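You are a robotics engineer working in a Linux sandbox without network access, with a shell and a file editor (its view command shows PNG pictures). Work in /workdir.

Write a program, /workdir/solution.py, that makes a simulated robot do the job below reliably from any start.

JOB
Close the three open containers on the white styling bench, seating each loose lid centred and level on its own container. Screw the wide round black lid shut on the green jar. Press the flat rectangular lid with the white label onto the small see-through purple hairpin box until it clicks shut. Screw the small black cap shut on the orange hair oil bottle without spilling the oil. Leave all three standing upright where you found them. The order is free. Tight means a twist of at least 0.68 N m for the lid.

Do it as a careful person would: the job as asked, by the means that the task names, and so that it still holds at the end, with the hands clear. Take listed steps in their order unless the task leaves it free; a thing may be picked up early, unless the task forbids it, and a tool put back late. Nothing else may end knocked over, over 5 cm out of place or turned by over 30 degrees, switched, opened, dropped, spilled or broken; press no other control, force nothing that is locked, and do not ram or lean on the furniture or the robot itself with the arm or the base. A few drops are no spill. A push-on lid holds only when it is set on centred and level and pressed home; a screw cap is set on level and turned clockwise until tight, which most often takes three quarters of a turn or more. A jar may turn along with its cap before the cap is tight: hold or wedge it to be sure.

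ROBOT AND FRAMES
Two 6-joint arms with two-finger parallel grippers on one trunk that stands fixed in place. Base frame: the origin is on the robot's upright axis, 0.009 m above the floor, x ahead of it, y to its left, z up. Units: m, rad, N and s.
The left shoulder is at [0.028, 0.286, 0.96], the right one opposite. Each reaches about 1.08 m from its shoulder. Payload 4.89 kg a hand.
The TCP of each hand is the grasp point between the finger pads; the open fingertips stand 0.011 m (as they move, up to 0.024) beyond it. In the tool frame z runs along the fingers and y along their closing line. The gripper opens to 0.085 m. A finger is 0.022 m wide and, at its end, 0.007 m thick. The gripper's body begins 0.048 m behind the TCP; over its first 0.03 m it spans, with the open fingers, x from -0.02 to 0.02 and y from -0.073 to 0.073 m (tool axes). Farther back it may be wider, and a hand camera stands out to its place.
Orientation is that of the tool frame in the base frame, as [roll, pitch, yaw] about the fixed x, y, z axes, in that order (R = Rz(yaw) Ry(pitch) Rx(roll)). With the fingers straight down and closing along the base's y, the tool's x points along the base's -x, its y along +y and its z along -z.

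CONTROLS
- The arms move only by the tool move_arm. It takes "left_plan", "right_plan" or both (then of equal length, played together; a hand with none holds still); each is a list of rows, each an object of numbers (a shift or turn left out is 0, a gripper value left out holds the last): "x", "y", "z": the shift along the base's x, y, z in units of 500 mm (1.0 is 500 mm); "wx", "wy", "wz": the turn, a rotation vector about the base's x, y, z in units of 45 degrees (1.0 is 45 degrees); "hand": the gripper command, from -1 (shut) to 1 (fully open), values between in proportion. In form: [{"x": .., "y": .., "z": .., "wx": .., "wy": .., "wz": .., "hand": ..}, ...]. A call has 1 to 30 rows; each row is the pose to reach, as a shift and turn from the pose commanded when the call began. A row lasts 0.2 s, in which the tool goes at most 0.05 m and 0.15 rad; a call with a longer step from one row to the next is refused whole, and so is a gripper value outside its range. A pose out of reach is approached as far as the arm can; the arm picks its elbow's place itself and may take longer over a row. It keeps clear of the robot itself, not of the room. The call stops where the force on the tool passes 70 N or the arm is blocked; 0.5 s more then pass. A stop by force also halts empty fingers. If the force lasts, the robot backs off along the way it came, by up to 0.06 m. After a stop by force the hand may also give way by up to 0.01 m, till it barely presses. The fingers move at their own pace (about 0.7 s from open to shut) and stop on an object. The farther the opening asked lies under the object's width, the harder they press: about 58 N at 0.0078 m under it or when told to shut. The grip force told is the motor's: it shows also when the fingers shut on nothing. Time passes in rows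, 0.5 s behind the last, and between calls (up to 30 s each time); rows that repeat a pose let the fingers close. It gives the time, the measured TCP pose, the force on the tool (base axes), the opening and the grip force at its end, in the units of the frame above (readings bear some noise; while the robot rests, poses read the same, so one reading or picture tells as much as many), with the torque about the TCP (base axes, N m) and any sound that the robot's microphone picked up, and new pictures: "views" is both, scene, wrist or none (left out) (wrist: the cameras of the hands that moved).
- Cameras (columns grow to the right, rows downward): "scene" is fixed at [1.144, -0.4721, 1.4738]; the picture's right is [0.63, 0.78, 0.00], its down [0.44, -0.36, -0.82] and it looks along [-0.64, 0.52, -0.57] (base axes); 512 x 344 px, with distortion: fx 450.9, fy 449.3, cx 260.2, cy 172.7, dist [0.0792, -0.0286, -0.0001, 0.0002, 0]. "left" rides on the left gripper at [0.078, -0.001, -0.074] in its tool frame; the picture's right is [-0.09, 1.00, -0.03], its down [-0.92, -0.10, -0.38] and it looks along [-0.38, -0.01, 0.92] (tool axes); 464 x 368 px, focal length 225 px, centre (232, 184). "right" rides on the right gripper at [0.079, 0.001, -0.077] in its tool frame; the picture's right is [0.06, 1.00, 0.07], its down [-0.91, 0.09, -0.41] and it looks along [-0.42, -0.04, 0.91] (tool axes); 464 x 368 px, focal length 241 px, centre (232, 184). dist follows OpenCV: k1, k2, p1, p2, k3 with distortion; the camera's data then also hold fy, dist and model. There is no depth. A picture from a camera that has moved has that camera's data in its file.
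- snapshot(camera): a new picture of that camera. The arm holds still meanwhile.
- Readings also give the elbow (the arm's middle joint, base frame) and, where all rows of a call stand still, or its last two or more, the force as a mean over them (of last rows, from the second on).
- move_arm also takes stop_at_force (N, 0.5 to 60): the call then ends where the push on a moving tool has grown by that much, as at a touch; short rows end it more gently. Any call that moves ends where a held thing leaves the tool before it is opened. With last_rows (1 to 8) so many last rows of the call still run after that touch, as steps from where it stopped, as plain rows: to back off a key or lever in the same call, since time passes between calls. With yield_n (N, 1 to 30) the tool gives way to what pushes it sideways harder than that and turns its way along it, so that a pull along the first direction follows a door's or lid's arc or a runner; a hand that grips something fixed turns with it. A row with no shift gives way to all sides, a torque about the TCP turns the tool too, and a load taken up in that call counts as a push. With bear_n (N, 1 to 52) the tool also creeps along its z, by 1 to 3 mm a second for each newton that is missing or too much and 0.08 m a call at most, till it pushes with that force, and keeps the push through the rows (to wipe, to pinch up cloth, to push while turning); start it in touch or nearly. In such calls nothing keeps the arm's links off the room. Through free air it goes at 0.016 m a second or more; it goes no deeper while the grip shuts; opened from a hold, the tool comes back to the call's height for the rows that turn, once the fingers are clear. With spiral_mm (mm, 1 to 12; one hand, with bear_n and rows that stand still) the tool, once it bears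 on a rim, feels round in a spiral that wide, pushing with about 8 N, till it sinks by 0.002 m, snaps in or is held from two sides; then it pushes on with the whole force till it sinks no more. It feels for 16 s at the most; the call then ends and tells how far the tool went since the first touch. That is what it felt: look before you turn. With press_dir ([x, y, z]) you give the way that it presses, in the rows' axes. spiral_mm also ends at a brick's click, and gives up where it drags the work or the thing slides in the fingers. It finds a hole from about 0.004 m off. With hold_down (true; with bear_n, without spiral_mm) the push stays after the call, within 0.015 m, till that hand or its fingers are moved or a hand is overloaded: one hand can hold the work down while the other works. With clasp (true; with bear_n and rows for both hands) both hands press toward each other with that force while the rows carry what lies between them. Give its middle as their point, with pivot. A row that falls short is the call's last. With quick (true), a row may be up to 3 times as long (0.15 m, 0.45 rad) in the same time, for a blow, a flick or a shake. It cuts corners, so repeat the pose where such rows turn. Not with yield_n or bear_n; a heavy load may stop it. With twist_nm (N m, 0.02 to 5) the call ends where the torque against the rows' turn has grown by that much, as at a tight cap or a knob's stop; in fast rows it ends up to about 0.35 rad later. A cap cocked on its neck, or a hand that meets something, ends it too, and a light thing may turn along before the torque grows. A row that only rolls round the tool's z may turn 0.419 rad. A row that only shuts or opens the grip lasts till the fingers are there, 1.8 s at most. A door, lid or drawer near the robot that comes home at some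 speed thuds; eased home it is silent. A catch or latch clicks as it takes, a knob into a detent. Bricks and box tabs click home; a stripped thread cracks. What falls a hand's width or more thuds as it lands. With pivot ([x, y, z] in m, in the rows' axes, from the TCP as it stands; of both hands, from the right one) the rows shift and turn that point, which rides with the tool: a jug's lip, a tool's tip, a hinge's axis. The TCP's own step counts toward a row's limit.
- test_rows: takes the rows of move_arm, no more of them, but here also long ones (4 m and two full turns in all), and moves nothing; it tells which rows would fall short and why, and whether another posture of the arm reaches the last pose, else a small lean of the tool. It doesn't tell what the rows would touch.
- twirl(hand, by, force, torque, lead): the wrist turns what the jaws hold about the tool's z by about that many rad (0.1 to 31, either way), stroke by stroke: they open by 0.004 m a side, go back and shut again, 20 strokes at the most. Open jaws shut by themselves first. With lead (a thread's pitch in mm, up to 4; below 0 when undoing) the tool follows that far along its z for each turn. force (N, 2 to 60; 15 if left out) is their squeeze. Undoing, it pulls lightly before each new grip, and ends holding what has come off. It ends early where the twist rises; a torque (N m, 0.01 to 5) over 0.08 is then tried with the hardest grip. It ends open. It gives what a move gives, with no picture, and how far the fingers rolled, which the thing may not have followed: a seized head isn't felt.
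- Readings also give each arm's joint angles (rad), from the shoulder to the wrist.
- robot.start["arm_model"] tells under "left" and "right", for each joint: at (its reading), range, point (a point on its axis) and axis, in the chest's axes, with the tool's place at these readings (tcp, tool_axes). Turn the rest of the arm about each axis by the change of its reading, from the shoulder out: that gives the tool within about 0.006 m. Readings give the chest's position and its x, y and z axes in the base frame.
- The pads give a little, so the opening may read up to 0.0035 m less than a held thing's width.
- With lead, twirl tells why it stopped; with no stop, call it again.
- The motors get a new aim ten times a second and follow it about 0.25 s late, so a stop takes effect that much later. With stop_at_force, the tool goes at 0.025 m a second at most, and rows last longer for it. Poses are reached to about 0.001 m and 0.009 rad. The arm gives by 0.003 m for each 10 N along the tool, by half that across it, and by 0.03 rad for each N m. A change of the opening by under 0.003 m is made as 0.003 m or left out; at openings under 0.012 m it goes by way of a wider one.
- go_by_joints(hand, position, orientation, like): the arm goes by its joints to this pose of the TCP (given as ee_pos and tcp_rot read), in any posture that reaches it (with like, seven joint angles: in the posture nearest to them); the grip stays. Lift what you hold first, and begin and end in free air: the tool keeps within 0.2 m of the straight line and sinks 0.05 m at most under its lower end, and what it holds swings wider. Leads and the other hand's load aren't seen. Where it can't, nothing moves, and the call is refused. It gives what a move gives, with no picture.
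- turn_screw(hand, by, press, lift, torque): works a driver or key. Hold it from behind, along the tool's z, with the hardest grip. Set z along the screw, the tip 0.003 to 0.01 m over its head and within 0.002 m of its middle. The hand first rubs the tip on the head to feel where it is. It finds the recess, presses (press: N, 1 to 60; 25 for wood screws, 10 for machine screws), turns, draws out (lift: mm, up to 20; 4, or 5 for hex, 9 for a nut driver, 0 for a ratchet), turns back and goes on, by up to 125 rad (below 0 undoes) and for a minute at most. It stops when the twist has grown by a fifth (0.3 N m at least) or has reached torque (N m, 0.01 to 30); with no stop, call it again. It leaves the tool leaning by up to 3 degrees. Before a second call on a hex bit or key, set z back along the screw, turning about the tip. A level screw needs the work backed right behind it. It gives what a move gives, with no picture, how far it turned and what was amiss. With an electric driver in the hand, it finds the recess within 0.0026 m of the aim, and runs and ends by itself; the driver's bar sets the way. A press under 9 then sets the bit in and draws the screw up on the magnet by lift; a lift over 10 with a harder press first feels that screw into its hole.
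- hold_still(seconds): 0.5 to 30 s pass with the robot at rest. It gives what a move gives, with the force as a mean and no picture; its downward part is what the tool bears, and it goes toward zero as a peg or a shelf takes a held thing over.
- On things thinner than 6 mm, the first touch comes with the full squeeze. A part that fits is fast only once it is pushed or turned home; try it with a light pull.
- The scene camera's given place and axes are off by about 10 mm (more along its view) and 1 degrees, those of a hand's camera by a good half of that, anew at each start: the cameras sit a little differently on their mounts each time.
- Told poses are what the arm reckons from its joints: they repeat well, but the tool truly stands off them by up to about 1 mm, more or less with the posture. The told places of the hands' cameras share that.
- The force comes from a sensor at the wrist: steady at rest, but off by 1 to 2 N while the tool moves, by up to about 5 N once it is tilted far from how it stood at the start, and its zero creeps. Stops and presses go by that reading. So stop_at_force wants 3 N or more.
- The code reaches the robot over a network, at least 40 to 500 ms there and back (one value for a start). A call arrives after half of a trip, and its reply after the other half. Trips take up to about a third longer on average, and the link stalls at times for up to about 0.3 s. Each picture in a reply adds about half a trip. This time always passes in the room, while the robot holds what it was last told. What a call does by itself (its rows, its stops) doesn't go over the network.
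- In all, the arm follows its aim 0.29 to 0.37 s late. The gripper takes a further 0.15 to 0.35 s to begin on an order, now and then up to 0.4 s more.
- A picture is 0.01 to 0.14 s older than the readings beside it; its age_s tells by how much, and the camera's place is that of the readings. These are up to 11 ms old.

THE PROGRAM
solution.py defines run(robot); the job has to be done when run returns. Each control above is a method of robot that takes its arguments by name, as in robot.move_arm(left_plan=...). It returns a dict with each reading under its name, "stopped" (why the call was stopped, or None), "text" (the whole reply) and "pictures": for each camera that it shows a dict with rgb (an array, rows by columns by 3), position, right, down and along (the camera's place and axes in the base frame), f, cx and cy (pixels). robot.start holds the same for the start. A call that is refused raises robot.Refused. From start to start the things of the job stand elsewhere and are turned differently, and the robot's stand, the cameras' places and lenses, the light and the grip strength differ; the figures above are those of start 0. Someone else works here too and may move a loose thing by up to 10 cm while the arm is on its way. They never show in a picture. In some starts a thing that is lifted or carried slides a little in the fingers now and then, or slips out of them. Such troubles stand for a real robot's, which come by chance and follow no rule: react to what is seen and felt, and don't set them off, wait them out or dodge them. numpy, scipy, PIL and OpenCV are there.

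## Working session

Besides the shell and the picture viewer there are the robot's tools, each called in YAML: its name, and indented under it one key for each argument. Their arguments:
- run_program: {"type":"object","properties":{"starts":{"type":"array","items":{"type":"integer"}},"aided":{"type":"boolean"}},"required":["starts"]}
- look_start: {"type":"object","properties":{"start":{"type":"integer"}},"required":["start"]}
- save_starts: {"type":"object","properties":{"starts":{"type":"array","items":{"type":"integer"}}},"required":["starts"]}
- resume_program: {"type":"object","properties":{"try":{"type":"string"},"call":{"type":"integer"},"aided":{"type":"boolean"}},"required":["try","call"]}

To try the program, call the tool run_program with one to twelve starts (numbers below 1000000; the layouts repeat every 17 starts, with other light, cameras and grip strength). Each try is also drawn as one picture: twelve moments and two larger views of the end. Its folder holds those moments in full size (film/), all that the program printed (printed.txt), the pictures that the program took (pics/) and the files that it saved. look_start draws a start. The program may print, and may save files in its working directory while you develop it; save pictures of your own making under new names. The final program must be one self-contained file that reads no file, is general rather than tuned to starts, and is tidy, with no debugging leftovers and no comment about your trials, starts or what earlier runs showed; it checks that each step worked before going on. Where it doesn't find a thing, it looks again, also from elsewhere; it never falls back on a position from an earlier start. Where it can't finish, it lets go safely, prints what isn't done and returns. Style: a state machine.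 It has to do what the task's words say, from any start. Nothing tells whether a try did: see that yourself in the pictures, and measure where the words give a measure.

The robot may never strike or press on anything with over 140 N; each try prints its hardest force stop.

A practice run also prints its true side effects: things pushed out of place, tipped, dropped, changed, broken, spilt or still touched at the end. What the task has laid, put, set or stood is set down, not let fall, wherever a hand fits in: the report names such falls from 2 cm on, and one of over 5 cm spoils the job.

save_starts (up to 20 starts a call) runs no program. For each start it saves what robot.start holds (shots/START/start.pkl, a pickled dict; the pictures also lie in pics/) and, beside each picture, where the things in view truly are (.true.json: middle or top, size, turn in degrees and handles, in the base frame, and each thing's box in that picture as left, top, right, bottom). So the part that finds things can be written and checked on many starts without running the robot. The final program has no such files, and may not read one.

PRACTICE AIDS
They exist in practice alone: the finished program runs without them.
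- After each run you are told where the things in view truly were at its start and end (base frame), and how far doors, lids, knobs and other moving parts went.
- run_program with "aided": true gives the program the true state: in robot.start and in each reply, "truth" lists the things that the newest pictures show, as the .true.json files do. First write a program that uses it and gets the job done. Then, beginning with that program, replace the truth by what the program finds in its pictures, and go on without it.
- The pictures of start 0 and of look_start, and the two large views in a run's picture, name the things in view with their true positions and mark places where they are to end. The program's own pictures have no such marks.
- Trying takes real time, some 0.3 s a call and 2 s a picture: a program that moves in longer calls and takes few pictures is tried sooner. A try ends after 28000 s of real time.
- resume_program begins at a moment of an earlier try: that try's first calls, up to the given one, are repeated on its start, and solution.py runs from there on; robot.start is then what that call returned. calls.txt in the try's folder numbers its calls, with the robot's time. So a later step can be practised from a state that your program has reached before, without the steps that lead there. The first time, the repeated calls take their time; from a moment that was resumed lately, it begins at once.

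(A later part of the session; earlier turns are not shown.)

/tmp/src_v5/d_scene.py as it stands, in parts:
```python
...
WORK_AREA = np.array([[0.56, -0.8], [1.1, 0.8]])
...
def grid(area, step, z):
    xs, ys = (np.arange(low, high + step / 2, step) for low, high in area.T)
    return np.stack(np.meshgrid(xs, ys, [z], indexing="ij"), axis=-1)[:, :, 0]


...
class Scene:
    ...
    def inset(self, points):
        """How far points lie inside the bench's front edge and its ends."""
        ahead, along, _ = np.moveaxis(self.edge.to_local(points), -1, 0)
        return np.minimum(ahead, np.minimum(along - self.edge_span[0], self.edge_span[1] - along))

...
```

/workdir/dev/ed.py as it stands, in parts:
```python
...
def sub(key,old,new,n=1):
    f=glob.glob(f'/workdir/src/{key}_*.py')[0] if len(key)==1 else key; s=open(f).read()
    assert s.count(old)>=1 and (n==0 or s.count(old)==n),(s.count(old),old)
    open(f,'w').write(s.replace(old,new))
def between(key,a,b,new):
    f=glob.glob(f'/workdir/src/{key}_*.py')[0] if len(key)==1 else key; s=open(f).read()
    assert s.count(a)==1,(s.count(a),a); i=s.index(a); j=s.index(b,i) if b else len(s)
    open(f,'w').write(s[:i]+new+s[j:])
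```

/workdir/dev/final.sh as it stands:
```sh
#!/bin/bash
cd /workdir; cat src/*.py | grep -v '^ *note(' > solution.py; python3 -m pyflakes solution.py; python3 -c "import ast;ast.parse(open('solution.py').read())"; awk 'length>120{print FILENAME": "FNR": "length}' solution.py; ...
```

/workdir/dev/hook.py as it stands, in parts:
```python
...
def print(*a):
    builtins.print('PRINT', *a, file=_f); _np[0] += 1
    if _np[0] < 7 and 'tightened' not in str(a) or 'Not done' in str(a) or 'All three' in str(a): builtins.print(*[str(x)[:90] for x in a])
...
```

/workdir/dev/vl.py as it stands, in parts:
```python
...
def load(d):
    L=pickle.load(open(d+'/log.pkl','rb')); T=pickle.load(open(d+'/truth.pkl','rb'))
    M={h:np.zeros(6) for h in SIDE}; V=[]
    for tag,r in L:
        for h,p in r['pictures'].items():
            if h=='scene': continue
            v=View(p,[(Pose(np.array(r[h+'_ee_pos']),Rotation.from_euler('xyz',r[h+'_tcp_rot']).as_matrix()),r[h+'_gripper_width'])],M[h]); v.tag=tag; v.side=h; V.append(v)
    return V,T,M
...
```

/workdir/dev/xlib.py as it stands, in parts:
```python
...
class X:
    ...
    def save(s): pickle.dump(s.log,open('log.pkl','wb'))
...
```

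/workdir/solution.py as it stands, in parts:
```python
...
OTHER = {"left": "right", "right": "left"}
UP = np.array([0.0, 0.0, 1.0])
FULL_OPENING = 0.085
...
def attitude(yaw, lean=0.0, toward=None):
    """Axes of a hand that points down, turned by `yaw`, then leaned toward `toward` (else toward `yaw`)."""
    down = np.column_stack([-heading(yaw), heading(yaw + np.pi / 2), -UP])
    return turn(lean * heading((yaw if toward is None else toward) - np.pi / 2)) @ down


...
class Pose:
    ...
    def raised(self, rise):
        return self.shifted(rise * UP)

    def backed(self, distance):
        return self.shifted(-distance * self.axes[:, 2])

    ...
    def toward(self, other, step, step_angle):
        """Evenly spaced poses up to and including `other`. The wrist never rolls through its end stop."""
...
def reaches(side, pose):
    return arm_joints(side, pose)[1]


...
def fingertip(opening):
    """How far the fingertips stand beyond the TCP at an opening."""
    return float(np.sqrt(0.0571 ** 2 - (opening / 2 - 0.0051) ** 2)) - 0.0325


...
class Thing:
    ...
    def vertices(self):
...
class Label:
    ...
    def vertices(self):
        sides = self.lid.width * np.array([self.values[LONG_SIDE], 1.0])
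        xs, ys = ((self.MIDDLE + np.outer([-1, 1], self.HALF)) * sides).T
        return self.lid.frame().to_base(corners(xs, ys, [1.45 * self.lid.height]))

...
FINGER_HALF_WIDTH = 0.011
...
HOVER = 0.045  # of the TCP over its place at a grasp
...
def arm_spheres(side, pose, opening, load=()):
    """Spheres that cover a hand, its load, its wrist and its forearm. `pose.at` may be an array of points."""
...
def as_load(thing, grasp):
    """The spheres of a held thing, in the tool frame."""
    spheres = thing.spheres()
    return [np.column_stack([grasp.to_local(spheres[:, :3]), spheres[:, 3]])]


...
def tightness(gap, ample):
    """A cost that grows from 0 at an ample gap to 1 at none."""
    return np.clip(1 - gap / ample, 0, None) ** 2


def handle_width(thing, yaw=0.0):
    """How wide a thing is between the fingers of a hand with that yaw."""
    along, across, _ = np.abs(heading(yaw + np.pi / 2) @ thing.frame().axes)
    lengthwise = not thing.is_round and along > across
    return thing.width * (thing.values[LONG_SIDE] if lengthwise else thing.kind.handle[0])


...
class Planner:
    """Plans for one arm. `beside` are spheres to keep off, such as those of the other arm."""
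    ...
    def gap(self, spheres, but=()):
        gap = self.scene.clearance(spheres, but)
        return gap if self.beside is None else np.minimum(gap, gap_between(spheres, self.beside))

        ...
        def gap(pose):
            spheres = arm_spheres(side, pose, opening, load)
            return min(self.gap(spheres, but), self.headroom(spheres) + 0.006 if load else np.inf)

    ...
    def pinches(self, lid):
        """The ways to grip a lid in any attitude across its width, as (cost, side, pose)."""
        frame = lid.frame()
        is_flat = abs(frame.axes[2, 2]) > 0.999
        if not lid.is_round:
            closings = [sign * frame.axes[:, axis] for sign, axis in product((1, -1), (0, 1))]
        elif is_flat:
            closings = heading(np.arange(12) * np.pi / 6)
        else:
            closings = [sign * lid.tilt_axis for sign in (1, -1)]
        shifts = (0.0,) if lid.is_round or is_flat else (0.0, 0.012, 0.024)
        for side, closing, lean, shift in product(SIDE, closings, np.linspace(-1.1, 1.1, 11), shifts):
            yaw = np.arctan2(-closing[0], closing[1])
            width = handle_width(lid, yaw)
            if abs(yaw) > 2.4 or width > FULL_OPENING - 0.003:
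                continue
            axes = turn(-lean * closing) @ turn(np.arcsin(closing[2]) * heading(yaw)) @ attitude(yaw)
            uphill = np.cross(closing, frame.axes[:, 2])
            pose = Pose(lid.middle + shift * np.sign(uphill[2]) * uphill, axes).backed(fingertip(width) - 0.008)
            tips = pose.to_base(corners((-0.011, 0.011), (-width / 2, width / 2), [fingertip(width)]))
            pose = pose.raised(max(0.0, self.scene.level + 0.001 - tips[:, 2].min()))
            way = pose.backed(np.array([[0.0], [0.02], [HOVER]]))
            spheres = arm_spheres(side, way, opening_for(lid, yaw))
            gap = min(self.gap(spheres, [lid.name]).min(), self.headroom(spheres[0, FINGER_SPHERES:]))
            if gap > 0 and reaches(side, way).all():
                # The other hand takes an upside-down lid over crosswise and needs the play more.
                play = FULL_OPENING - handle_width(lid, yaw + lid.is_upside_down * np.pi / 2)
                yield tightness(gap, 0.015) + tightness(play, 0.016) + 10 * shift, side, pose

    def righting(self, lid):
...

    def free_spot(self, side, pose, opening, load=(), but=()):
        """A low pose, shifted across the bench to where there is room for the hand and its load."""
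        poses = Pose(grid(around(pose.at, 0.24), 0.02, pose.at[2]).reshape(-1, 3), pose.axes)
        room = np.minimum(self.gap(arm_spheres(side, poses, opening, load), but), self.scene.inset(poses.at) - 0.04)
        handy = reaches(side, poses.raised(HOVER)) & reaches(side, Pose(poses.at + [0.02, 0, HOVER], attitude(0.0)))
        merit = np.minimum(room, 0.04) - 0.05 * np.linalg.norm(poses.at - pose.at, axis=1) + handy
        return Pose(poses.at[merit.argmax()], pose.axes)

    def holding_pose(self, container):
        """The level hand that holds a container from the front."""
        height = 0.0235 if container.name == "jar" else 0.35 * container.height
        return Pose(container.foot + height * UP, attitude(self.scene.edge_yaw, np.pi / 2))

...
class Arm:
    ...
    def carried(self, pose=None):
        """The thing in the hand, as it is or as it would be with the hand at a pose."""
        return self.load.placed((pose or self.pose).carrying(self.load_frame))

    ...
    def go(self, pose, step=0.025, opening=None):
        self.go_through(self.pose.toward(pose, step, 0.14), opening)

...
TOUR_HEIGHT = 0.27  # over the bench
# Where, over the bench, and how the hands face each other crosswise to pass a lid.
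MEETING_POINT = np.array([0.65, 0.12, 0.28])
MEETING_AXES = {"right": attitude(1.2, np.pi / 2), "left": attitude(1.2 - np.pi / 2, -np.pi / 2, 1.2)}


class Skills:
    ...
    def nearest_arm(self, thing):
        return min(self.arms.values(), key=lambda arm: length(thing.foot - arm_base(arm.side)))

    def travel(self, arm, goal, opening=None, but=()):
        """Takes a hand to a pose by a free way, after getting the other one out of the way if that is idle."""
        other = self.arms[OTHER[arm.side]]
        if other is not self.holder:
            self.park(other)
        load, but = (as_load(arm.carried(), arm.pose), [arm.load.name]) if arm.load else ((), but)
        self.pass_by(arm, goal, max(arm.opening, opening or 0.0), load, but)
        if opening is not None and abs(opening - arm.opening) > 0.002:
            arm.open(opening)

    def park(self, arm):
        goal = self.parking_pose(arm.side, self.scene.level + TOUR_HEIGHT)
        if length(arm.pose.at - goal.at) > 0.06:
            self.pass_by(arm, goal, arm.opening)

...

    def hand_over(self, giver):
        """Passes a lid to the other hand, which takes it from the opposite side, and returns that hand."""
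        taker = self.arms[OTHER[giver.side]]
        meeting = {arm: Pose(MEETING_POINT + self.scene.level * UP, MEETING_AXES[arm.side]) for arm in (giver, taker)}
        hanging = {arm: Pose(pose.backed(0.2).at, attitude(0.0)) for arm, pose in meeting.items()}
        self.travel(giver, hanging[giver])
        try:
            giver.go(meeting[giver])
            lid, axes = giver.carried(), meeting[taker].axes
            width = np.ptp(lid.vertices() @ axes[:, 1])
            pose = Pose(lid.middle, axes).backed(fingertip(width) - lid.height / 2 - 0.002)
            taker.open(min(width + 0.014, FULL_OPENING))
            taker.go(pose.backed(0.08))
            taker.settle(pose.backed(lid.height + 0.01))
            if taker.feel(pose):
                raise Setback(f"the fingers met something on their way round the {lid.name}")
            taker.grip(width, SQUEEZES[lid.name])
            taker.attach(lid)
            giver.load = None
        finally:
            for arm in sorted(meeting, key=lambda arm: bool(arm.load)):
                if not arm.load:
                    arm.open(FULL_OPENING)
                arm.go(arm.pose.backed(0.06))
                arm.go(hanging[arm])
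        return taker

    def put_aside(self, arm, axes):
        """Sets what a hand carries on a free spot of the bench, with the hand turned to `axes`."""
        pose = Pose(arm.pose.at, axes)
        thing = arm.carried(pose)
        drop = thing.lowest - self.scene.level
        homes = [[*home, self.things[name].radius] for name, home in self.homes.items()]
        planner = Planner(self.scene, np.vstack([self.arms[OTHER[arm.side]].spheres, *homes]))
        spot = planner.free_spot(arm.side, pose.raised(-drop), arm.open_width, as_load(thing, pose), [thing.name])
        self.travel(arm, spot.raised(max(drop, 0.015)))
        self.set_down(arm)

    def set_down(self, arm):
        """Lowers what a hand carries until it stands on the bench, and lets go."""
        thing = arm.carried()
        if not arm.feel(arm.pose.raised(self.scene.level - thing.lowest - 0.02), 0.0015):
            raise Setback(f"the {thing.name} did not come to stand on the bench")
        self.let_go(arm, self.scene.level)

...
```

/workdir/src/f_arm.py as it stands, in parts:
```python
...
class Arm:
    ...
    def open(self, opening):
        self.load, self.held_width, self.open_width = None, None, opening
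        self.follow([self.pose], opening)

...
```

```bash
cd /workdir && cat src/f_arm.py; ls runs/033_start215; sed -n 60,150p runs/033_start215/calls.txt | cut -c1-150
```

```text
# --------------------------------------------------------------------------
# Working the arms
# --------------------------------------------------------------------------

TWIRL_SQUEEZE = 10  # N
TWIST_STIFFNESS = 17.0  # N m per rad, of two hands that turn against each other


class Link:
    """The way to the robot; it keeps the newest readings and the sounds heard."""

    def __init__(self, robot):
        self.robot, self.readings, self.sounds = robot, dict(robot.start), []

    def call(self, control, **arguments):
        try:
            reply = getattr(self.robot, control)(**arguments)
        except self.robot.Refused as refusal:
            raise Setback(f"{control} was refused: {refusal}") from refusal
        self.readings.update(reply)
        self.sounds += re.findall(r"heard: (.*)", reply["text"])
        return reply


class Arm:
    def __init__(self, link, side, mount):
        self.link, self.side, self.mount = link, side, mount
        self.load = self.load_frame = None  # the thing carried, and where it sits in the tool frame
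        self.held_width, self.open_width = None, FULL_OPENING

    def reading(self, name):
        return np.array(self.link.readings[f"{self.side}_{name}"], float)

    pose = property(lambda self: Pose(self.reading("ee_pos"),
                                      Rotation.from_euler("xyz", self.reading("tcp_rot")).as_matrix()))
    opening = property(lambda self: float(np.clip(self.reading("gripper_width"), 0, FULL_OPENING)))
    spheres = property(lambda self: arm_spheres(self.side, self.pose, self.opening))
    squeezes = property(lambda self: self.reading("grip_force") > 5)

    @property
    def holds(self):
        return bool(self.held_width and abs(self.opening - self.held_width) < 0.004 and self.squeezes)

    def attach(self, thing):
        self.load, self.load_frame = thing, self.pose.relative(thing.frame())

    def carried(self, pose=None):
        """The thing in the hand, as it is or as it would be with the hand at a pose."""
        return self.load.placed((pose or self.pose).carrying(self.load_frame))

    def follow(self, poses, opening=None, **options):
        """Moves through poses, one a row, and returns why that was stopped, or None."""
        start = self.pose
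        for first in range(0, len(poses), 30):
            rows = []
            for pose in poses[first:first + 30]:
                numbers = [*(pose.at - start.at) / 0.5, *turn_between(start.axes, pose.axes) / (np.pi / 4)]
                if opening is not None:
                    numbers.append(np.clip(2 * opening / FULL_OPENING - 1, -1, 1))
                rows.append(dict(zip(("x", "y", "z", "wx", "wy", "wz", "hand"), map(float, numbers))))
            stopped = self.link.call("move_arm", **{f"{self.side}_plan": rows}, **options)["stopped"]
            if stopped:
                return stopped
            start = pose
        return None

    def go_through(self, poses, opening=None):
        goal = poses[-1]
        for _ in range(2):
            stopped = self.follow(poses + [goal], opening)
            if stopped:
                raise Setback(f"the {self.side} hand was stopped: {stopped}")
            if length(self.pose.at - goal.at) < 0.005:
                return
            poses = self.pose.toward(goal, 0.025, 0.14)
        raise Setback(f"the {self.side} hand fell short of its aim")

    def go(self, pose, step=0.025, opening=None):
        self.go_through(self.pose.toward(pose, step, 0.14), opening)

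    def settle(self, pose):
        """Takes out what error a move has left."""
        for _ in range(2):
            if length(self.pose.at - pose.at) > 0.0006 or length(turn_between(self.pose.axes, pose.axes)) > 0.006:
                self.go(pose)

    def feel(self, pose, step=0.0025, force=4.0):
        """Creeps to a pose and returns whether something was touched on the way."""
        stopped = self.follow(self.pose.toward(pose, step, 0.05), stop_at_force=force)
        if stopped and "force" not in stopped:
            raise Setback(f"the {self.side} hand was stopped: {stopped}")
        return stopped is not None

    def land(self, pose, beyond):
        """Feels down to a pose at which a touch is expected, and `beyond` it if need be."""
        if self.feel(pose.raised(0.005), 0.003):
            return True
        self.settle(pose.raised(0.005))
        return self.feel(pose.raised(-beyond), 0.0015)

    def bear(self, force, **options):
        return self.follow([self.pose] * 5, bear_n=force, **options)

    def open(self, opening):
        self.load, self.held_width, self.open_width = None, None, opening
        self.follow([self.pose], opening)

    def grip(self, width, squeeze=FULL_OPENING):
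        """Shuts the fingers on something of about that width."""
        self.follow([self.pose], width - squeeze)
        if not (-0.005 < self.opening - width < 0.003 and self.squeezes):
            raise Setback(f"the {self.side} fingers shut to {self.opening:.4f} m instead of {width:.4f} m")
        self.held_width = self.opening

    def twirl(self, angle, torque):
        """Turns a screw lid clockwise, stroke by stroke. Returns how far that went and why it ended, if early."""
        self.load = None
        reply = self.link.call("twirl", hand=self.side, by=angle, force=TWIRL_SQUEEZE, torque=torque,
                               lead=float(np.copysign(4, angle)))
        return abs(float(re.search(r"fingers rolled: (\S+)", reply["text"])[1])), reply["stopped"]

    def twist(self, torque):
        """Turns what is gripped clockwise until it resists with that torque or slips. Returns the torque reached."""
        slack, reached = self.reading("ft_torque")[2], [0.0]
        while len(reached) < 10 and reached[-1] < 0.92 * torque and max(reached) in reached[-3:]:
            angle = max(0.012, (torque - reached[-1]) / TWIST_STIFFNESS)
            self.go(Pose(self.pose.at, turn(-angle * UP) @ self.pose.axes))
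            reached.append(self.reading("ft_torque")[2] - slack)
        self.go(Pose(self.pose.at, turn(0.8 * reached[-1] / TWIST_STIFFNESS * UP) @ self.pose.axes))
        return max(reached)

    def look(self, other=None):
        """A new view from this hand, which may have the other one in sight."""
        picture = self.link.call("snapshot", camera=self.side)["pictures"][self.side]
        return View(picture, [(arm.pose, arm.opening) for arm in (self, other) if arm], self.mount)


calls.txt
film
film.png
pics
printed.txt
solution.py
60 130.3 s move_arm
61 136.9 s move_arm
62 137.1 s snapshot
63 141.2 s move_arm
64 142.5 s move_arm
65 143.8 s move_arm
66 145.9 s move_arm
67 147.2 s move_arm
68 148.7 s move_arm
69 149.0 s snapshot
70 151.8 s move_arm
71 153.3 s move_arm
72 155.2 s move_arm
73 158.0 s move_arm
74 159.7 s move_arm
75 159.9 s snapshot
76 165.8 s move_arm
77 166.0 s snapshot
78 168.3 s move_arm
79 168.6 s snapshot
80 174.3 s move_arm
81 174.6 s snapshot
82 182.6 s move_arm
83 188.3 s move_arm
84 189.7 s move_arm
85 194.4 s move_arm
86 196.0 s move_arm
87 198.7 s move_arm
88 203.5 s move_arm
89 208.7 s move_arm
90 210.2 s move_arm
91 214.2 s move_arm
92 215.9 s move_arm
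93 218.0 s move_arm
94 220.2 s move_arm
95 221.5 s move_arm
96 223.2 s move_arm
97 228.3 s move_arm
98 230.0 s move_arm
99 234.1 s move_arm
100 238.1 s move_arm
101 240.0 s move_arm
102 246.9 s move_arm
103 253.8 s move_arm
104 260.7 s move_arm
105 267.6 s move_arm
106 274.6 s move_arm
107 280.5 s move_arm
108 282.3 s move_arm
109 284.2 s move_arm
110 288.6 s move_arm
111 290.1 s move_arm
112 290.4 s snapshot
113 296.2 s move_arm
114 296.5 s snapshot
115 298.4 s move_arm
116 298.7 s snapshot
117 304.8 s move_arm
118 305.0 s snapshot
119 312.7 s move_arm
120 316.6 s move_arm
121 316.9 s snapshot
122 323.0 s move_arm
123 323.2 s snapshot
124 328.7 s move_arm
125 328.9 s snapshot
126 335.4 s move_arm
127 335.7 s snapshot
128 337.9 s move_arm
129 343.6 s move_arm
130 348.2 s move_arm
131 352.7 s move_arm
132 354.4 s move_arm
133 357.3 s move_arm
134 358.8 s move_arm
135 360.7 s move_arm
136 365.1 s move_arm
137 366.6 s move_arm
138 367.0 s snapshot
139 373.0 s move_arm
140 373.3 s snapshot
141 375.6 s move_arm
142 375.9 s snapshot
143 381.4 s move_arm
144 381.7 s snapshot
145 389.1 s move_arm
146 393.1 s move_arm
147 393.6 s snapshot
148 399.6 s move_arm
149 399.9 s snapshot
150 405.3 s move_arm
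```

```bash
cd /workdir && ls runs/033_start215/pics | grep png | sed -n 28,48p; python3 - <<'E'
from PIL import Image
import glob
fs=sorted(glob.glob('/workdir/runs/033_start215/pics/*.png'))
sel=[f for f in fs if int(f.split('/')[-1][:3]) in (62,69,75,77,112,114)]
print(sel)
if len(sel)<6: sel=fs[27:33]
im=Image.new('RGB',(464*3,368*2))
for i,f in enumerate(sel[:6]): im.paste(Image.open(f),(464*(i%3),368*(i//3)))
im.save('/workdir/dev/a.png')
E
sed -n 45,175p src/a_geometry.py
```

```text
081_right.png
089_right.png
096_right.png
099_right.png
101_right.png
103_right.png
144_left.png
146_left.png
148_left.png
150_left.png
154_right.png
156_right.png
158_right.png
161_right.png
173_left.png
175_left.png
178_left.png
180_left.png
184_right.png
186_right.png
188_right.png
['/workdir/runs/033_start215/pics/069_right.png', '/workdir/runs/033_start215/pics/077_right.png']
def wrap(angle, period=2 * np.pi):
    return (angle + period / 2) % period - period / 2


def heading(angle):
    return np.stack([np.cos(angle), np.sin(angle), np.zeros_like(angle)], axis=-1)


def length(vector):
    return float(np.linalg.norm(vector))


def attitude(yaw, lean=0.0, toward=None):
    """Axes of a hand that points down, turned by `yaw`, then leaned toward `toward` (else toward `yaw`)."""
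    down = np.column_stack([-heading(yaw), heading(yaw + np.pi / 2), -UP])
    return turn(lean * heading((yaw if toward is None else toward) - np.pi / 2)) @ down


@dataclass(frozen=True)
class Pose:
    at: np.ndarray
    axes: np.ndarray

    @property
    def swing(self):
        """The turn that takes a hand from pointing down to pointing this way."""
        x, y, z = self.axes[:, 2]
        return np.arctan2(np.hypot(x, y), -z) * heading(np.arctan2(y, x) - np.pi / 2)

    @property
    def yaw(self):
        x, y, _ = turn(-self.swing) @ self.axes[:, 1]
        return float(np.arctan2(-x, y))

    def shifted(self, shift):
        return Pose(self.at + shift, self.axes)

    def raised(self, rise):
        return self.shifted(rise * UP)

    def backed(self, distance):
        return self.shifted(-distance * self.axes[:, 2])

    def to_base(self, points):
        return self.at + points @ self.axes.T

    def to_local(self, points):
        return (points - self.at) @ self.axes

    def relative(self, frame):
        """A frame as seen from this pose."""
        return Pose(self.to_local(frame.at), self.axes.T @ frame.axes)

    def carrying(self, relative):
        """Where a frame is that rides with this pose."""
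        return Pose(self.to_base(relative.at), self.axes @ relative.axes)

    def holding(self, relative):
        """The pose from which this frame is seen as `relative`."""
        axes = self.axes @ relative.axes.T
        return Pose(self.at - axes @ relative.at, axes)

    def toward(self, other, step, step_angle):
        """Evenly spaced poses up to and including `other`. The wrist never rolls through its end stop."""
        swing, yaw = self.swing, self.yaw
        shift, tilt, roll = other.at - self.at, other.swing - swing, other.yaw - yaw
        count = int(max(1, np.ceil(length(shift) / step), np.ceil((length(tilt) + abs(roll)) / step_angle)))
        return [Pose(self.at + share * shift, turn(swing + share * tilt) @ attitude(yaw + share * roll))
                for share in np.arange(1, count + 1) / count]


def arm_base(side):
    return ARM_BASE * [1, -SIDE[side], 1]


def bearing(side, point):
    """The direction in which an arm reaches for a point."""
    way = point - arm_base(side)
    return float(np.arctan2(way[1], way[0]))


def arm_joints(side, pose):
    """Places of the elbow and the three wrist joints, and whether the pose is in reach.

    `pose.at` may be a whole array of points.
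    """
    mirror = np.array([1.0, -SIDE[side], 1.0])
    tool_x, tool_z = pose.axes[:, 0] * mirror, pose.axes[:, 2] * mirror
    third = pose.at * mirror - TOOL_LENGTH * tool_z - ARM_BASE
    radius = np.hypot(third[..., 0], third[..., 1])
    pan = np.arctan2(third[..., 1], third[..., 0]) - np.arcsin(WRIST_OFFSET / np.maximum(radius, WRIST_OFFSET))
    ahead, inward = heading(pan), heading(pan + np.pi / 2)
    pitch = np.arctan2(ahead @ tool_z, -tool_z[2])
    link = np.cos(pitch)[..., None] * ahead + np.sin(pitch)[..., None] * UP
    second = third - WRIST_LINK * link
    first = second - WRIST_OFFSET * inward
    span = np.linalg.norm(first, axis=-1)
    bend = np.arccos(np.clip((span ** 2 - UPPER_ARM ** 2 - FOREARM ** 2) / (2 * UPPER_ARM * FOREARM), -1, 1))
    lift = (np.arctan2(np.sum(first * ahead, axis=-1), first[..., 2])
            - np.arctan2(FOREARM * np.sin(bend), UPPER_ARM + FOREARM * np.cos(bend)))
    elbow = UPPER_ARM * (np.sin(lift)[..., None] * ahead + np.cos(lift)[..., None] * UP)
    in_reach = ((radius > 0.25) & (span > 0.27) & (span < UPPER_ARM + FOREARM - 0.008)
                & (np.abs(inward @ tool_z) < 0.9) & (lift + bend + pitch < 4.68) & (link @ tool_x < 0.96))
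    return (np.stack([elbow, first, second, third], axis=-2) + ARM_BASE) * mirror, in_reach


def reaches(side, pose):
    return arm_joints(side, pose)[1]


def within_reach(side, pose):
    """The pose, drawn back toward the shoulder as far as needed."""
    for distance in np.arange(0, 0.3, 0.01):
        nearer = pose.shifted(-distance * heading(bearing(side, pose.at)))
        if reaches(side, nearer):
            return nearer
    return pose


def fingertip(opening):
    """How far the fingertips stand beyond the TCP at an opening."""
    return float(np.sqrt(0.0571 ** 2 - (opening / 2 - 0.0051) ** 2)) - 0.0325
```

View /workdir/dev/a.png

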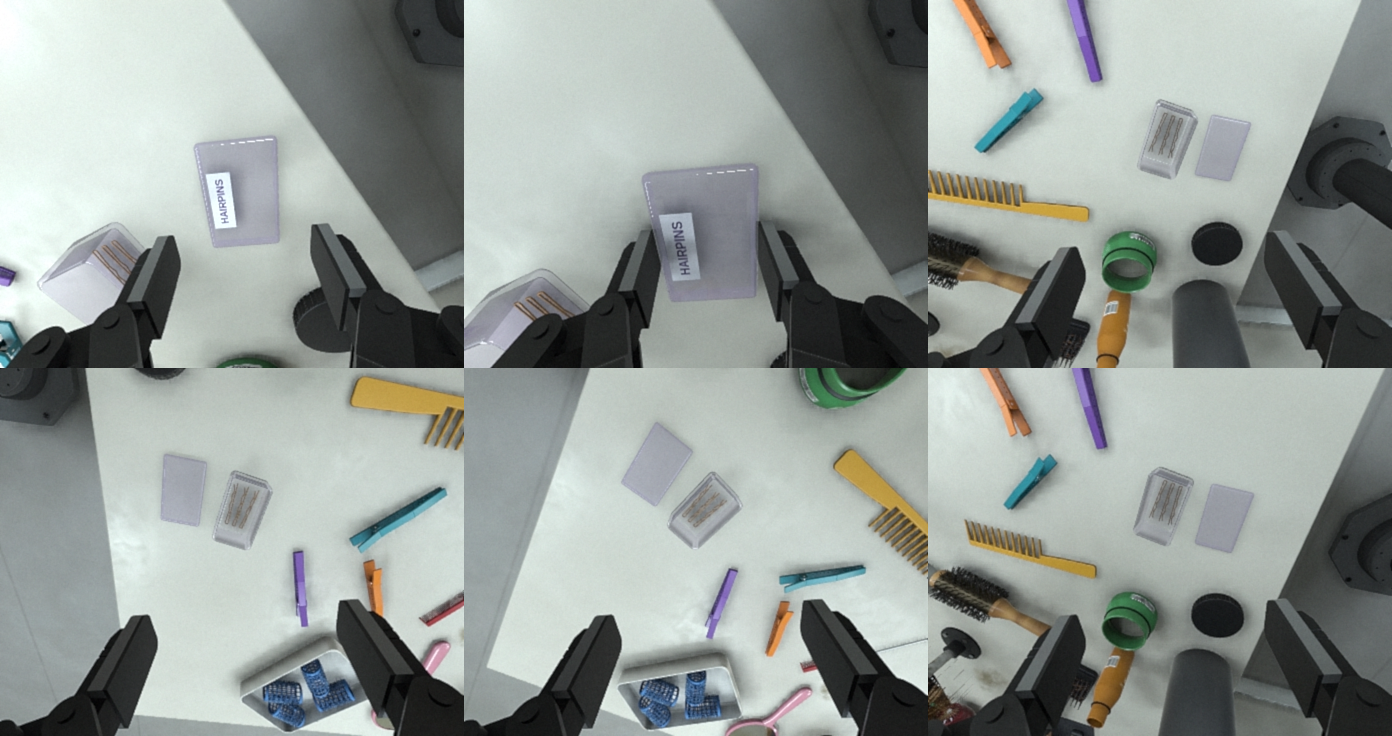

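```bash
cd /workdir && cat dev/ed.py; cat /tmp/f6.py; cat dev/inj.py; cat dev/mk.sh; grep -n "WORK_AREA\|def inset\|def clearance\|def grid\|def around" -A0 src/*.py; sed -n '/def clearance/,/^    def is_raised/p' src/d_scene.py | head -50; sed -n '/def inset/,+6p' src/d_scene.py
```

```text
import glob
def sub(key,old,new,n=1):
    f=glob.glob(f'/workdir/src/{key}_*.py')[0] if len(key)==1 else key; s=open(f).read()
    assert s.count(old)>=1 and (n==0 or s.count(old)==n),(s.count(old),old)
    open(f,'w').write(s.replace(old,new))
def between(key,a,b,new):
    f=glob.glob(f'/workdir/src/{key}_*.py')[0] if len(key)==1 else key; s=open(f).read()
    assert s.count(a)==1,(s.count(a),a); i=s.index(a); j=s.index(b,i) if b else len(s)
    open(f,'w').write(s[:i]+new+s[j:])
DEV_ONLY = ['box', 'bottle']
def DEV_INIT(p):
    job = p.job; sv = job.survey
    def survey():
        nxt = sv()
        for n in ('box lid', 'cap'):
            t = job.things[n]; job.things[n] = t.tipped(np.pi * heading(t.yaw)); note('INJECT flip', n)
        return nxt
    job.survey = survey
def inject_error(p, errors):
    """errors: name -> (dx, dy, tiltx, tilty, yaw) added once to the believed load frame after check_load"""
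    job = p.job; cl = job.check_load
    def check_load(arm):
        v = cl(arm); n = arm.load.name
        if n in errors:
            e = errors.pop(n); f = arm.load_frame; note('INJECT error', n, e)
            arm.load_frame = Pose(f.at + [e[0] * 1e-3, e[1] * 1e-3, 0], turn(np.radians(e[2:])) @ f.axes)
        return v
    job.check_load = check_load
def inject_drop(p, drops):
    """drops: name -> number of poses before the end of its first long carrying move"""
    job = p.job
    for arm in job.arms.values():
        def patch(arm=arm, gt=arm.go_through):
            def go_through(poses, opening=None):
                n = arm.load and arm.load.name + ('+' if arm.load.kind.parts else '')
                if n in drops and len(poses) > 4:
                    k = max(1, len(poses) - drops.pop(n)); w = arm.opening
                    note('INJECT drop', n, k, 'of', len(poses), (poses[k - 1].at[2] - job.scene.level) * 1e3)
                    gt(poses[:k]); arm.follow([arm.pose], w + 0.012); arm.held_width = 0.0
                    raise Setback('injected drop of ' + n)
                gt(poses, opening)
            arm.go_through = go_through
        patch()
def which(p):
    t = p.start['truth']; t = t if isinstance(t, list) else t['things']
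    return round([x for x in t if x['name'] == 'hair clay jar'][0]['centre'][1] * 1e3)
#!/bin/bash
cd /workdir; cat src/*.py dev/hook.py "$@" > solution.py; python3 -m pyflakes solution.py 2>/dev/null | head; python3 -c "import ast;ast.parse(open('solution.py').read())"
src/d_scene.py:5:WORK_AREA = np.array([[0.56, -0.8], [1.1, 0.8]])
--
src/d_scene.py:14:def grid(area, step, z):
--
src/d_scene.py:19:def around(point, radius):
--
src/d_scene.py:61:    space = np.array([grid(WORK_AREA, 0.008, z) for z in np.arange(0.62, 1.04, 0.008)])
--
src/d_scene.py:80:    def inset(self, points):
--
src/d_scene.py:186:            thing = self.find(model, views, WORK_AREA, {**PLACE_SPREADS, **sizes})
--
src/d_scene.py:192:        self.voxels = np.stack([grid(WORK_AREA, VOXEL, self.level + z) for z in np.arange(0.006, 0.2, VOXEL)], 2)
--
src/d_scene.py:231:    def clearance(self, spheres, but=()):
--
src/g_job.py:528:            thing = find(known, self.look_round(TOUR, self.scene.level + TOUR_HEIGHT), WORK_AREA)
    def clearance(self, spheres, but=()):
        """The least gap between a set of spheres (x, y, z, radius) and what stands on the bench."""
        points, radii = spheres[..., :3], spheres[..., 3]
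        cells = (points - self.voxels[0, 0, 0]) / VOXEL
        inside = np.clip(cells, 0, np.array(self.room.shape) - 1)
        gap = ndimage.map_coordinates(self.room, np.moveaxis(inside, -1, 0), order=1)
        gap += np.linalg.norm(cells - inside, axis=-1) * VOXEL
        for thing in self.things.values():
            if thing.name not in but:
                gap = np.minimum(gap, thing.distance(points))
        return np.min(gap - radii, axis=-1)


    def inset(self, points):
        """How far points lie inside the bench's front edge and its ends."""
        ahead, along, _ = np.moveaxis(self.edge.to_local(points), -1, 0)
        return np.minimum(ahead, np.minimum(along - self.edge_span[0], self.edge_span[1] - along))

    def measure(self, thing, views, spreads, reaches=(10, 7, 5, 3, 2.5), extra=()):
        """Fits a thing to views, in place, and returns how well it then shows."""
```

```bash
cd /workdir && cp -r src /tmp/src_v6 && python3 - <<'E'
import sys; sys.path.insert(0,'dev')
from ed import *
sub('g','''# Where, over the bench, and how the hands face each other crosswise to pass a lid.
MEETING_POINT = np.array([0.65, 0.12, 0.28])
MEETING_AXES = {"right": attitude(1.2, np.pi / 2), "left": attitude(1.2 - np.pi / 2, -np.pi / 2, 1.2)}
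''','''MEETING_POINT = np.array([0.65, 0.12, 0.28])  # over the bench; here the hands face each other to pass a lid
MEETING_YAW = 1.2
''')
sub('g','''        """Takes a hand to a pose by a free way, after getting the other one out of the way if that is idle."""
        other = self.arms[OTHER[arm.side]]
        if other is not self.holder:
            self.park(other)
''','''        """Takes a hand to a pose by a free way."""
        self.make_way_for(arm)
''')
sub('g','''    def park(self, arm):
''','''    def make_way_for(self, arm):
        other = self.arms[OTHER[arm.side]]
        if other is not self.holder:
            self.park(other)

    def park(self, arm):
''')
between('g','    def hand_over(self, giver):','            taker.open(min(','''    def hand_over(self, giver):
        """Passes a lid to the other hand, which takes it from the opposite side, and returns that hand.

        The hands meet crosswise, or one below the other if both have to grip the box lid across its width.
        """
        taker = self.arms[OTHER[giver.side]]
        crosswise = giver.load.is_round or giver.opening > giver.load.width + 0.005
        roll, stagger = (np.pi / 2, 0.0) if crosswise else (0.0, 2 * FINGER_HALF_WIDTH + 0.004)
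        facing = {"right": attitude(MEETING_YAW, np.pi / 2),
                  "left": attitude(MEETING_YAW - roll, -np.pi / 2, MEETING_YAW)}
        meeting = {arm: Pose(MEETING_POINT + self.scene.level * UP, facing[arm.side]) for arm in (giver, taker)}
        hanging = {arm: Pose(pose.backed(0.2).at, attitude(0.0)) for arm, pose in meeting.items()}
        self.travel(giver, hanging[giver])
        try:
            giver.go(meeting[giver])
            lid, axes = giver.carried(), facing[taker.side]
            width = np.ptp(lid.vertices() @ axes[:, 1])
            pose = Pose(lid.middle - stagger * UP, axes).backed(fingertip(width) - lid.height / 2 - 0.002)
''')
between('g','    def put_aside(self, arm, axes):','    def set_down(','''    def put_aside(self, arm, axes):
        """Sets what a hand carries on a free spot of the bench, with the hand turned to `axes`."""
        self.make_way_for(arm)
        pose = Pose(arm.pose.at, axes)
        thing = arm.carried(pose)
        drop = thing.lowest - self.scene.level
        homes = [[*home, self.things[name].radius] for name, home in self.homes.items()]
        planner = Planner(self.scene, np.vstack([self.arms[OTHER[arm.side]].spheres, *homes]))
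        fetcher = self.nearest_arm(self.things["box"]) if thing.name == "box lid" else arm
        spot = planner.free_spot(arm.side, pose.raised(-drop), arm.open_width, as_load(thing, pose), [thing.name],
                                 fetcher.side)
        self.travel(arm, spot.raised(max(drop, 0.015)))
        self.set_down(arm)

''')
between('e','    def free_spot(','    def holding_pose(','''    def free_spot(self, side, pose, opening, load=(), but=(), fetcher=None):
        """A low pose, shifted across the bench to where there is room for the hand and its load.

        If possible, the spot is one from which the hand `fetcher` can take the load later.
        """
        poses = Pose(grid(WORK_AREA, 0.015, pose.at[2]).reshape(-1, 3), pose.axes)
        room = np.minimum(self.gap(arm_spheres(side, poses, opening, load), but), self.scene.inset(poses.at) - 0.04)
        from_above = Pose(poses.at + [0.03, 0, HOVER], attitude(0.0))
        handy = reaches(side, poses.raised(HOVER)) & reaches(side, from_above)
        shared = handy & reaches(fetcher or side, from_above) & (room > 0.008)
        merit = np.minimum(room, 0.04) - 0.05 * np.linalg.norm(poses.at - pose.at, axis=1) + handy + shared
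        return Pose(poses.at[merit.argmax()], pose.axes)

''')
sub('e','''                # The other hand takes an upside-down lid over crosswise and needs the play more.
                play = FULL_OPENING - handle_width(lid, yaw + lid.is_upside_down * np.pi / 2)
                yield tightness(gap, 0.015) + tightness(play, 0.016) + 10 * shift, side, pose
''','''                yield tightness(gap, 0.015) + tightness(FULL_OPENING - width, 0.016) + 10 * shift, side, pose
''')
E
dev/final.sh 2>/dev/null; python3 - <<'E'
import sys; sys.path.insert(0,'/workdir')
from solution import *
for level in (0.68,0.8,0.92):
  for side,ax in (('left',attitude(1.2,-np.pi/2,1.2)),('right',attitude(1.2,np.pi/2))):
    m=Pose(MEETING_POINT+level*UP,ax); h=Pose(m.backed(0.2).at,attitude(0.0))
    print(level,side,all(reaches(side,p) for g in (m,m.raised(-0.026).backed(0.08),m.raised(-0.026)) for p in h.toward(g,0.025,0.14)), m.yaw)
E
cat dev/hook.py; sed -n 75,260p src/d_scene.py
```

```text
1864 solution.py
0.68 left True 1.2000000000000006
0.68 right True 1.2000000000000004
0.8 left True 1.2000000000000006
0.8 right True 1.2000000000000004
0.92 left True 1.2000000000000006
0.92 right True 1.2000000000000004


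# ---------------- development hook
import builtins, pickle, time, traceback
DEV_ONLY = LID_OF
def DEV_INIT(p): pass
_f = open('out.txt', 'w', buffering=1)
def _s(a):
    if isinstance(a, (np.ndarray, list, tuple)) and len(a) and not isinstance(a[0], str): return '(' + ' '.join(f'{x:.1f}' for x in a) + ')'
    return f'{a:.2f}' if isinstance(a, (float, np.floating)) else str(a)
def note(*a): builtins.print(' ', *map(_s, a), file=_f)
_np = [0]
def print(*a):
    builtins.print('PRINT', *a, file=_f); _np[0] += 1
    if _np[0] < 7 and 'tightened' not in str(a) or 'Not done' in str(a) or 'All three' in str(a): builtins.print(*[str(x)[:90] for x in a])
_N = {'hair clay jar': 'jar', 'hair oil bottle': 'bottle', 'hairpin box': 'box', 'hairpin box lid': 'box lid'}
class _Proxy:
    def __init__(s, r): s.r = r; s.start = r.start; s.Refused = r.Refused; s.n = 0; s.T = {}; s.last = dict(r.start); s.pics = []; s.job = None
    def __getattr__(s, name):
        def f(**k):
            s.n += 1
            rep = getattr(s.r, name)(**k); s.last.update(rep); l = s.last
            h = k.get('hand') or k.get('camera') or ('left' if 'left_plan' in k else 'right')
            if name == 'snapshot':
                tr = rep.get('truth') or []; tr = tr if isinstance(tr, list) else tr.get('things', []); ch = []
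                for t in tr:
                    n = _N.get(t['name']) or (t['name'] == 'lid' and ('jar lid' if max(t['size']) > .05 else 'cap')) or (t['name'] == 'brush pot' and 'pot')
                    if n:
                        d = f"{n}[{t['centre'][0]*1e3:.0f} {t['centre'][1]*1e3:.0f} {t['foot_top_z'][0]*1e3:.0f}-{t['foot_top_z'][1]*1e3:.0f} y{t['yaw']:.0f} t{t['tilt']:.0f}]"
                        if s.T.get(n, (0,))[0] != d: ch.append(d)
                        s.T[n] = (d, t)
                builtins.print(f'#{s.n} look {h[0]}', *(['TRUE'] + ch if ch else []), file=_f)
                s.pics.append((s.n, h, rep['pictures'][h], {a: b for a, b in l.items() if a.startswith(h)}, {n: t[1] for n, t in s.T.items()}, s.job.scene.mounts[h].copy(), {n: t.values.copy() for n, t in s.job.things.items()}))
            else:
                ex = [x[:110] for x in rep['text'].split('\n') if x and not x.startswith(('left_', 'right_', 'chest', 'clock', 'pictures', 'left joints', 'right joints'))]
                P = Pose(np.array(l[h + '_ee_pos']), Rotation.from_euler('xyz', l[h + '_tcp_rot']).as_matrix())
                o = ' '.join(f'{a}={b}' for a, b in k.items() if 'plan' not in a and a != 'hand')
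                builtins.print(f"#{s.n} {name[:5]} {h[0]} n{len(k.get(h + '_plan', []))} {o} t={l['clock']:.0f} p{_s(P.at*1e3)} yaw{np.degrees(P.yaw):.0f} l{np.degrees(length(P.swing)):.1f} F{_s(l[h+'_ft_force'])} Tz{l[h+'_ft_torque'][2]:.2f} w{l[h+'_gripper_width']*1e3:.1f} g{l[h+'_grip_force']:.0f}", *ex, file=_f)
            return rep
        return f
def run(robot):
    p = _Proxy(robot); p.job = Job(p)
    for n in LID_OF:
        if n not in DEV_ONLY: p.job.setbacks[n] = SETBACKS_TO_CLOSE
    DEV_INIT(p)
    try: p.job.run()
    except Exception: builtins.print('CRASH', traceback.format_exc(), file=_f); raise
    finally:
        sc = p.job.scene
        pickle.dump(p.pics, open('pics.pkl', 'wb'))
        if sc.room is not None: pickle.dump((sc.level, sc.edge.at, sc.edge_yaw, sc.edge_span, sc.voxels[:1, :1, :1], sc.room.astype(np.float16)), open('scene.pkl', 'wb'))
_measure, _find, _marks = Scene.measure, Scene.find, []
def _m(self, *a, **k): _marks.append(_measure(self, *a, **k)); return _marks[-1]
def _fi(self, model, views, *a):
    _marks.clear(); r = _find(self, model, views, *a)
    note('find', model.name.replace(' ', '_'), len(views), bool(r), *[float(m) for m in _marks]); return r
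Scene.measure, Scene.find = _m, _fi

    def is_raised(self, thing):
        """Whether a thing lies on another and not on the bench."""
        return bool(thing.foot[2] > self.level + 0.004)

    def inset(self, points):
        """How far points lie inside the bench's front edge and its ends."""
        ahead, along, _ = np.moveaxis(self.edge.to_local(points), -1, 0)
        return np.minimum(ahead, np.minimum(along - self.edge_span[0], self.edge_span[1] - along))

    def measure(self, thing, views, spreads, reaches=(10, 7, 5, 3, 2.5), extra=()):
        """Fits a thing to views, in place, and returns how well it then shows."""
        pairs = [(view, thing) for view in views if view.holds(thing.foot)]
        unknowns = [*unknowns_of(thing, spreads), *extra]
        return support(fit(pairs, unknowns, self.things.values(), reaches)) if pairs else 0.0

    def refine(self, thing, views):
        """Fits a thing's place and the camera's mount to a few views taken with one hand."""
        mount = [Unknown([views[0].mount], index, 0.03 * spread) for index, spread in enumerate(MOUNT_SPREADS)]
        self.measure(thing, views, PLACE_SPREADS, (5, 3, 2.5), mount)

    def is_possible(self, thing):
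        """Whether a thing can be where it seems to be: not in the bench, nor in the place of another."""
        return thing.lowest > self.level - 0.006 and not any(
            other.distance(thing.foot) < -0.003 and abs(other.foot[2] - thing.foot[2]) < 0.01
            for other in self.things.values() if other.name != thing.name)

    def matches(self, guesses, views, spreads, least=SURE):
        """Fits guesses at one thing and returns those that show, as (mark, thing), best first."""
        found = []
        for thing in guesses:
            width, height = thing.width, thing.height
            mark = self.measure(thing, views, spreads)
            mark -= 2 * abs(thing.width / width - 1) + abs(thing.height / height - 1) / 2
            if mark > least and self.is_possible(thing):
                found.append((mark, thing))
        return sorted(found, key=lambda match: -match[0])

    def find(self, model, views, area, spreads=PLACE_SPREADS):
        """A copy of the model, upright and as high as that, where the views show it; or None."""
        found = self.matches([model.moved(model.foot), *likely_places(model, views, area, 5)], views, spreads)
        found = found or self.matches([model.moved(model.foot)], views, spreads, LIKELY)
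        return found[0][1] if found else None

    def find_fallen(self, lid, views, area):
        """A copy of a lid where the views show it, be it tilted, upside down or on top of something; or None."""
        seeds = [seed for height in np.arange(0, 0.065, 0.015)
                 for seed in likely_places(lid.moved((self.level + height) * UP), views, area, 2)]
        seeds += [lid.moved(thing.top - lid.height / 2 * UP, thing.yaw + flip) for thing in self.things.values()
                  if LID_OF.get(thing.name) == lid.name for flip in (0.0, np.pi)]
        tilts = [(0.0, 0.0), *product((0.6, 1.3), np.arange(4) * np.pi / 2)]
        for face in (0.0,) if lid.is_round else (0.0, np.pi):
            guesses = [seed.tipped((face + angle) * heading(seed.yaw + way)) for seed in seeds for angle, way in tilts]
            for mark, found in self.matches(guesses, views, POSE_SPREADS):
                if not self.is_mouth(found, views):
                    flats = [found.laid_flat(level) for level in (self.level, found.middle[2] - found.height / 2)]
                    flats = [flat for flat in flats if self.measure(flat, views, PLACE_SPREADS) > mark - 0.08]
                    return flats[0] if flats else found
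        return None

    def is_mouth(self, lid, views):
        """Whether what has the outline of a lid is rather the mouth of an open container."""
        if lid.is_round:
            rim = lid.middle + 0.9 * (lid.vertices()[-RING_POINTS:] - lid.middle)
            return fuse(views, lid.kind.colour, rim).mean() < 0.45
        return lid.is_upside_down and lid.lowest > self.level + 0.006

    @staticmethod
    def has_left(thing, views):
        """Whether the views have a thing's place in sight and show none of its colour there."""
        inside = (thing.vertices() + thing.middle) / 2
        shown = np.array([sum(view.shows(colour, inside) for colour in thing.kind.colours) for view in views])
        return np.isfinite(shown).mean() > 0.4 and np.nanmean(shown) < 0.15

    def calibrate(self, views, level=None):
        """Fits the cameras' mounts, the things and, unless it is given, the bench's height to each other."""
        things = list(self.things.values())
        unknowns = [Unknown([mount], index, spread, mount[index]) for mount in self.mounts.values()
                    for index, spread in enumerate(MOUNT_SPREADS)]
        if level is None:
            unknowns.append(Unknown([thing.values for thing in things], FOOT, 0.02))
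        for thing in things:
            thing.values[FOOT] = level or thing.foot[2]
            sizes = {WIDTH: 0.05 * thing.width, HEIGHT: 0.05 * thing.height, LONG_SIDE: 0.02}
            unknowns += unknowns_of(thing, {**PLACE_SPREADS, **sizes})
        pairs = [(view, thing) for view in views for thing in things if view.holds(thing.foot)]
        fit(pairs, unknowns, things, (12, 12, 10, 8, 6, 4, 3, 2.5, 2.5) if level is None else (4, 3, 2.5, 2.5))
        self.level = float(things[0].foot[2])

    def find_jar(self, views):
        """Starts afresh by finding the jar, and by it the height of the bench. Returns the jar, or None."""
        for jar in likely_jars(views, 5):
            for mount in self.mounts.values():
                mount[:] = 0.0
            if sum(view.holds(jar.foot) for view in views) > 1:
                self.things = {"jar": jar}
                self.calibrate(views)
                if self.measure(jar, views, {}, ()) > SURE and abs(jar.width / jar.kind.width - 1) < 0.2:
                    return jar
        self.things = {}
        return None

    def map_out(self, views):
        """Finds the things in views of the whole bench and returns the names of those still missing."""
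        jar = self.find_jar(views)
        if jar is None:
            return list(KINDS)
        for name in list(KINDS)[1:]:
            model = Thing(name, self.level * UP)
            model.values[[WIDTH, HEIGHT]] *= [jar.width / jar.kind.width, jar.height / jar.kind.height]
            sizes = {WIDTH: 0.02 * model.width, HEIGHT: 0.02 * model.height, LONG_SIDE: 0.02}
            thing = self.find(model, views, WORK_AREA, {**PLACE_SPREADS, **sizes})
            if thing:
                self.things[name] = thing
                if thing.is_round:
                    self.calibrate(views)
        self.find_edge(views)
        self.voxels = np.stack([grid(WORK_AREA, VOXEL, self.level + z) for z in np.arange(0.006, 0.2, VOXEL)], 2)
        self.seen, self.seen_bare = np.zeros((2,) + self.voxels.shape[:3])
        self.carve(views)
        return [name for name in KINDS if name not in self.things]

    def find_edge(self, views):
        """The front edge, as a frame whose x points into the bench, and how far it runs to both sides."""
        feet = np.array([thing.foot for thing in self.things.values()])
        area = np.array([[0.45, -0.45], [0.9, 0.45]])
        plane = grid(area, MAP_STEP, self.level)
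        light = np.array([view.shows("light", plane) for view in views])
        rises = np.clip(light[:, 2:] - light[:, :-2], -0.1, 0.1)
        rise = np.nansum(rises, axis=0) / (np.isfinite(rises).sum(axis=0) + 0.5)
        along = np.arange(-0.44, 0.44, 0.01)

        def contrast(x, yaw):
            line = np.array([x, 0.0]) + along[:, None] * heading(yaw + np.pi / 2)[:2]
            return sample(rise, ((line - area[0]) / MAP_STEP - [1, 0])[:, ::-1], 0.0)

        lines = [(x, yaw) for x, yaw in product(np.arange(0.5, 0.85, 0.002), np.arange(-0.3, 0.3, 0.006))
                 if np.min((feet - [x, 0, 0]) @ heading(yaw)) > 0.005]
        x, yaw = max(lines, key=lambda line: contrast(*line).mean())
        self.edge, self.edge_yaw = Pose(np.array([x, 0.0, self.level]), turn(yaw * UP)), yaw
        sharp = along[ndimage.uniform_filter1d(contrast(x, yaw), 5) > 0.4 * contrast(x, yaw).mean()]
        self.edge_span = sharp.min(), sharp.max()

    def carve(self, views):
        """Frees the space through which the views see bare bench; the rest counts as taken."""
        for view in views:
            bare = view.shows("bare", self.voxels)
            self.seen += np.isfinite(bare)
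            self.seen_bare += bare > 0.5
        for thing in self.things.values():
            self.seen_bare[thing.distance(self.voxels) < 0.016] += 1000
        solid = (self.seen_bare < np.clip(0.2 * self.seen, 1, 2)) & (self.edge.to_local(self.voxels)[..., 0] > 0.01)
        solid[:, :, 2:] = np.logical_and.accumulate(solid[:, :, 2:], axis=2)
        solid = ndimage.binary_opening(solid, np.ones((2, 2, 1)))
        self.room = ndimage.distance_transform_edt(~solid, VOXEL) - VOXEL / 2

    def clearance(self, spheres, but=()):
        """The least gap between a set of spheres (x, y, z, radius) and what stands on the bench."""
        points, radii = spheres[..., :3], spheres[..., 3]
        cells = (points - self.voxels[0, 0, 0]) / VOXEL
        inside = np.clip(cells, 0, np.array(self.room.shape) - 1)
        gap = ndimage.map_coordinates(self.room, np.moveaxis(inside, -1, 0), order=1)
        gap += np.linalg.norm(cells - inside, axis=-1) * VOXEL
        for thing in self.things.values():
            if thing.name not in but:
                gap = np.minimum(gap, thing.distance(points))
        return np.min(gap - radii, axis=-1)
```

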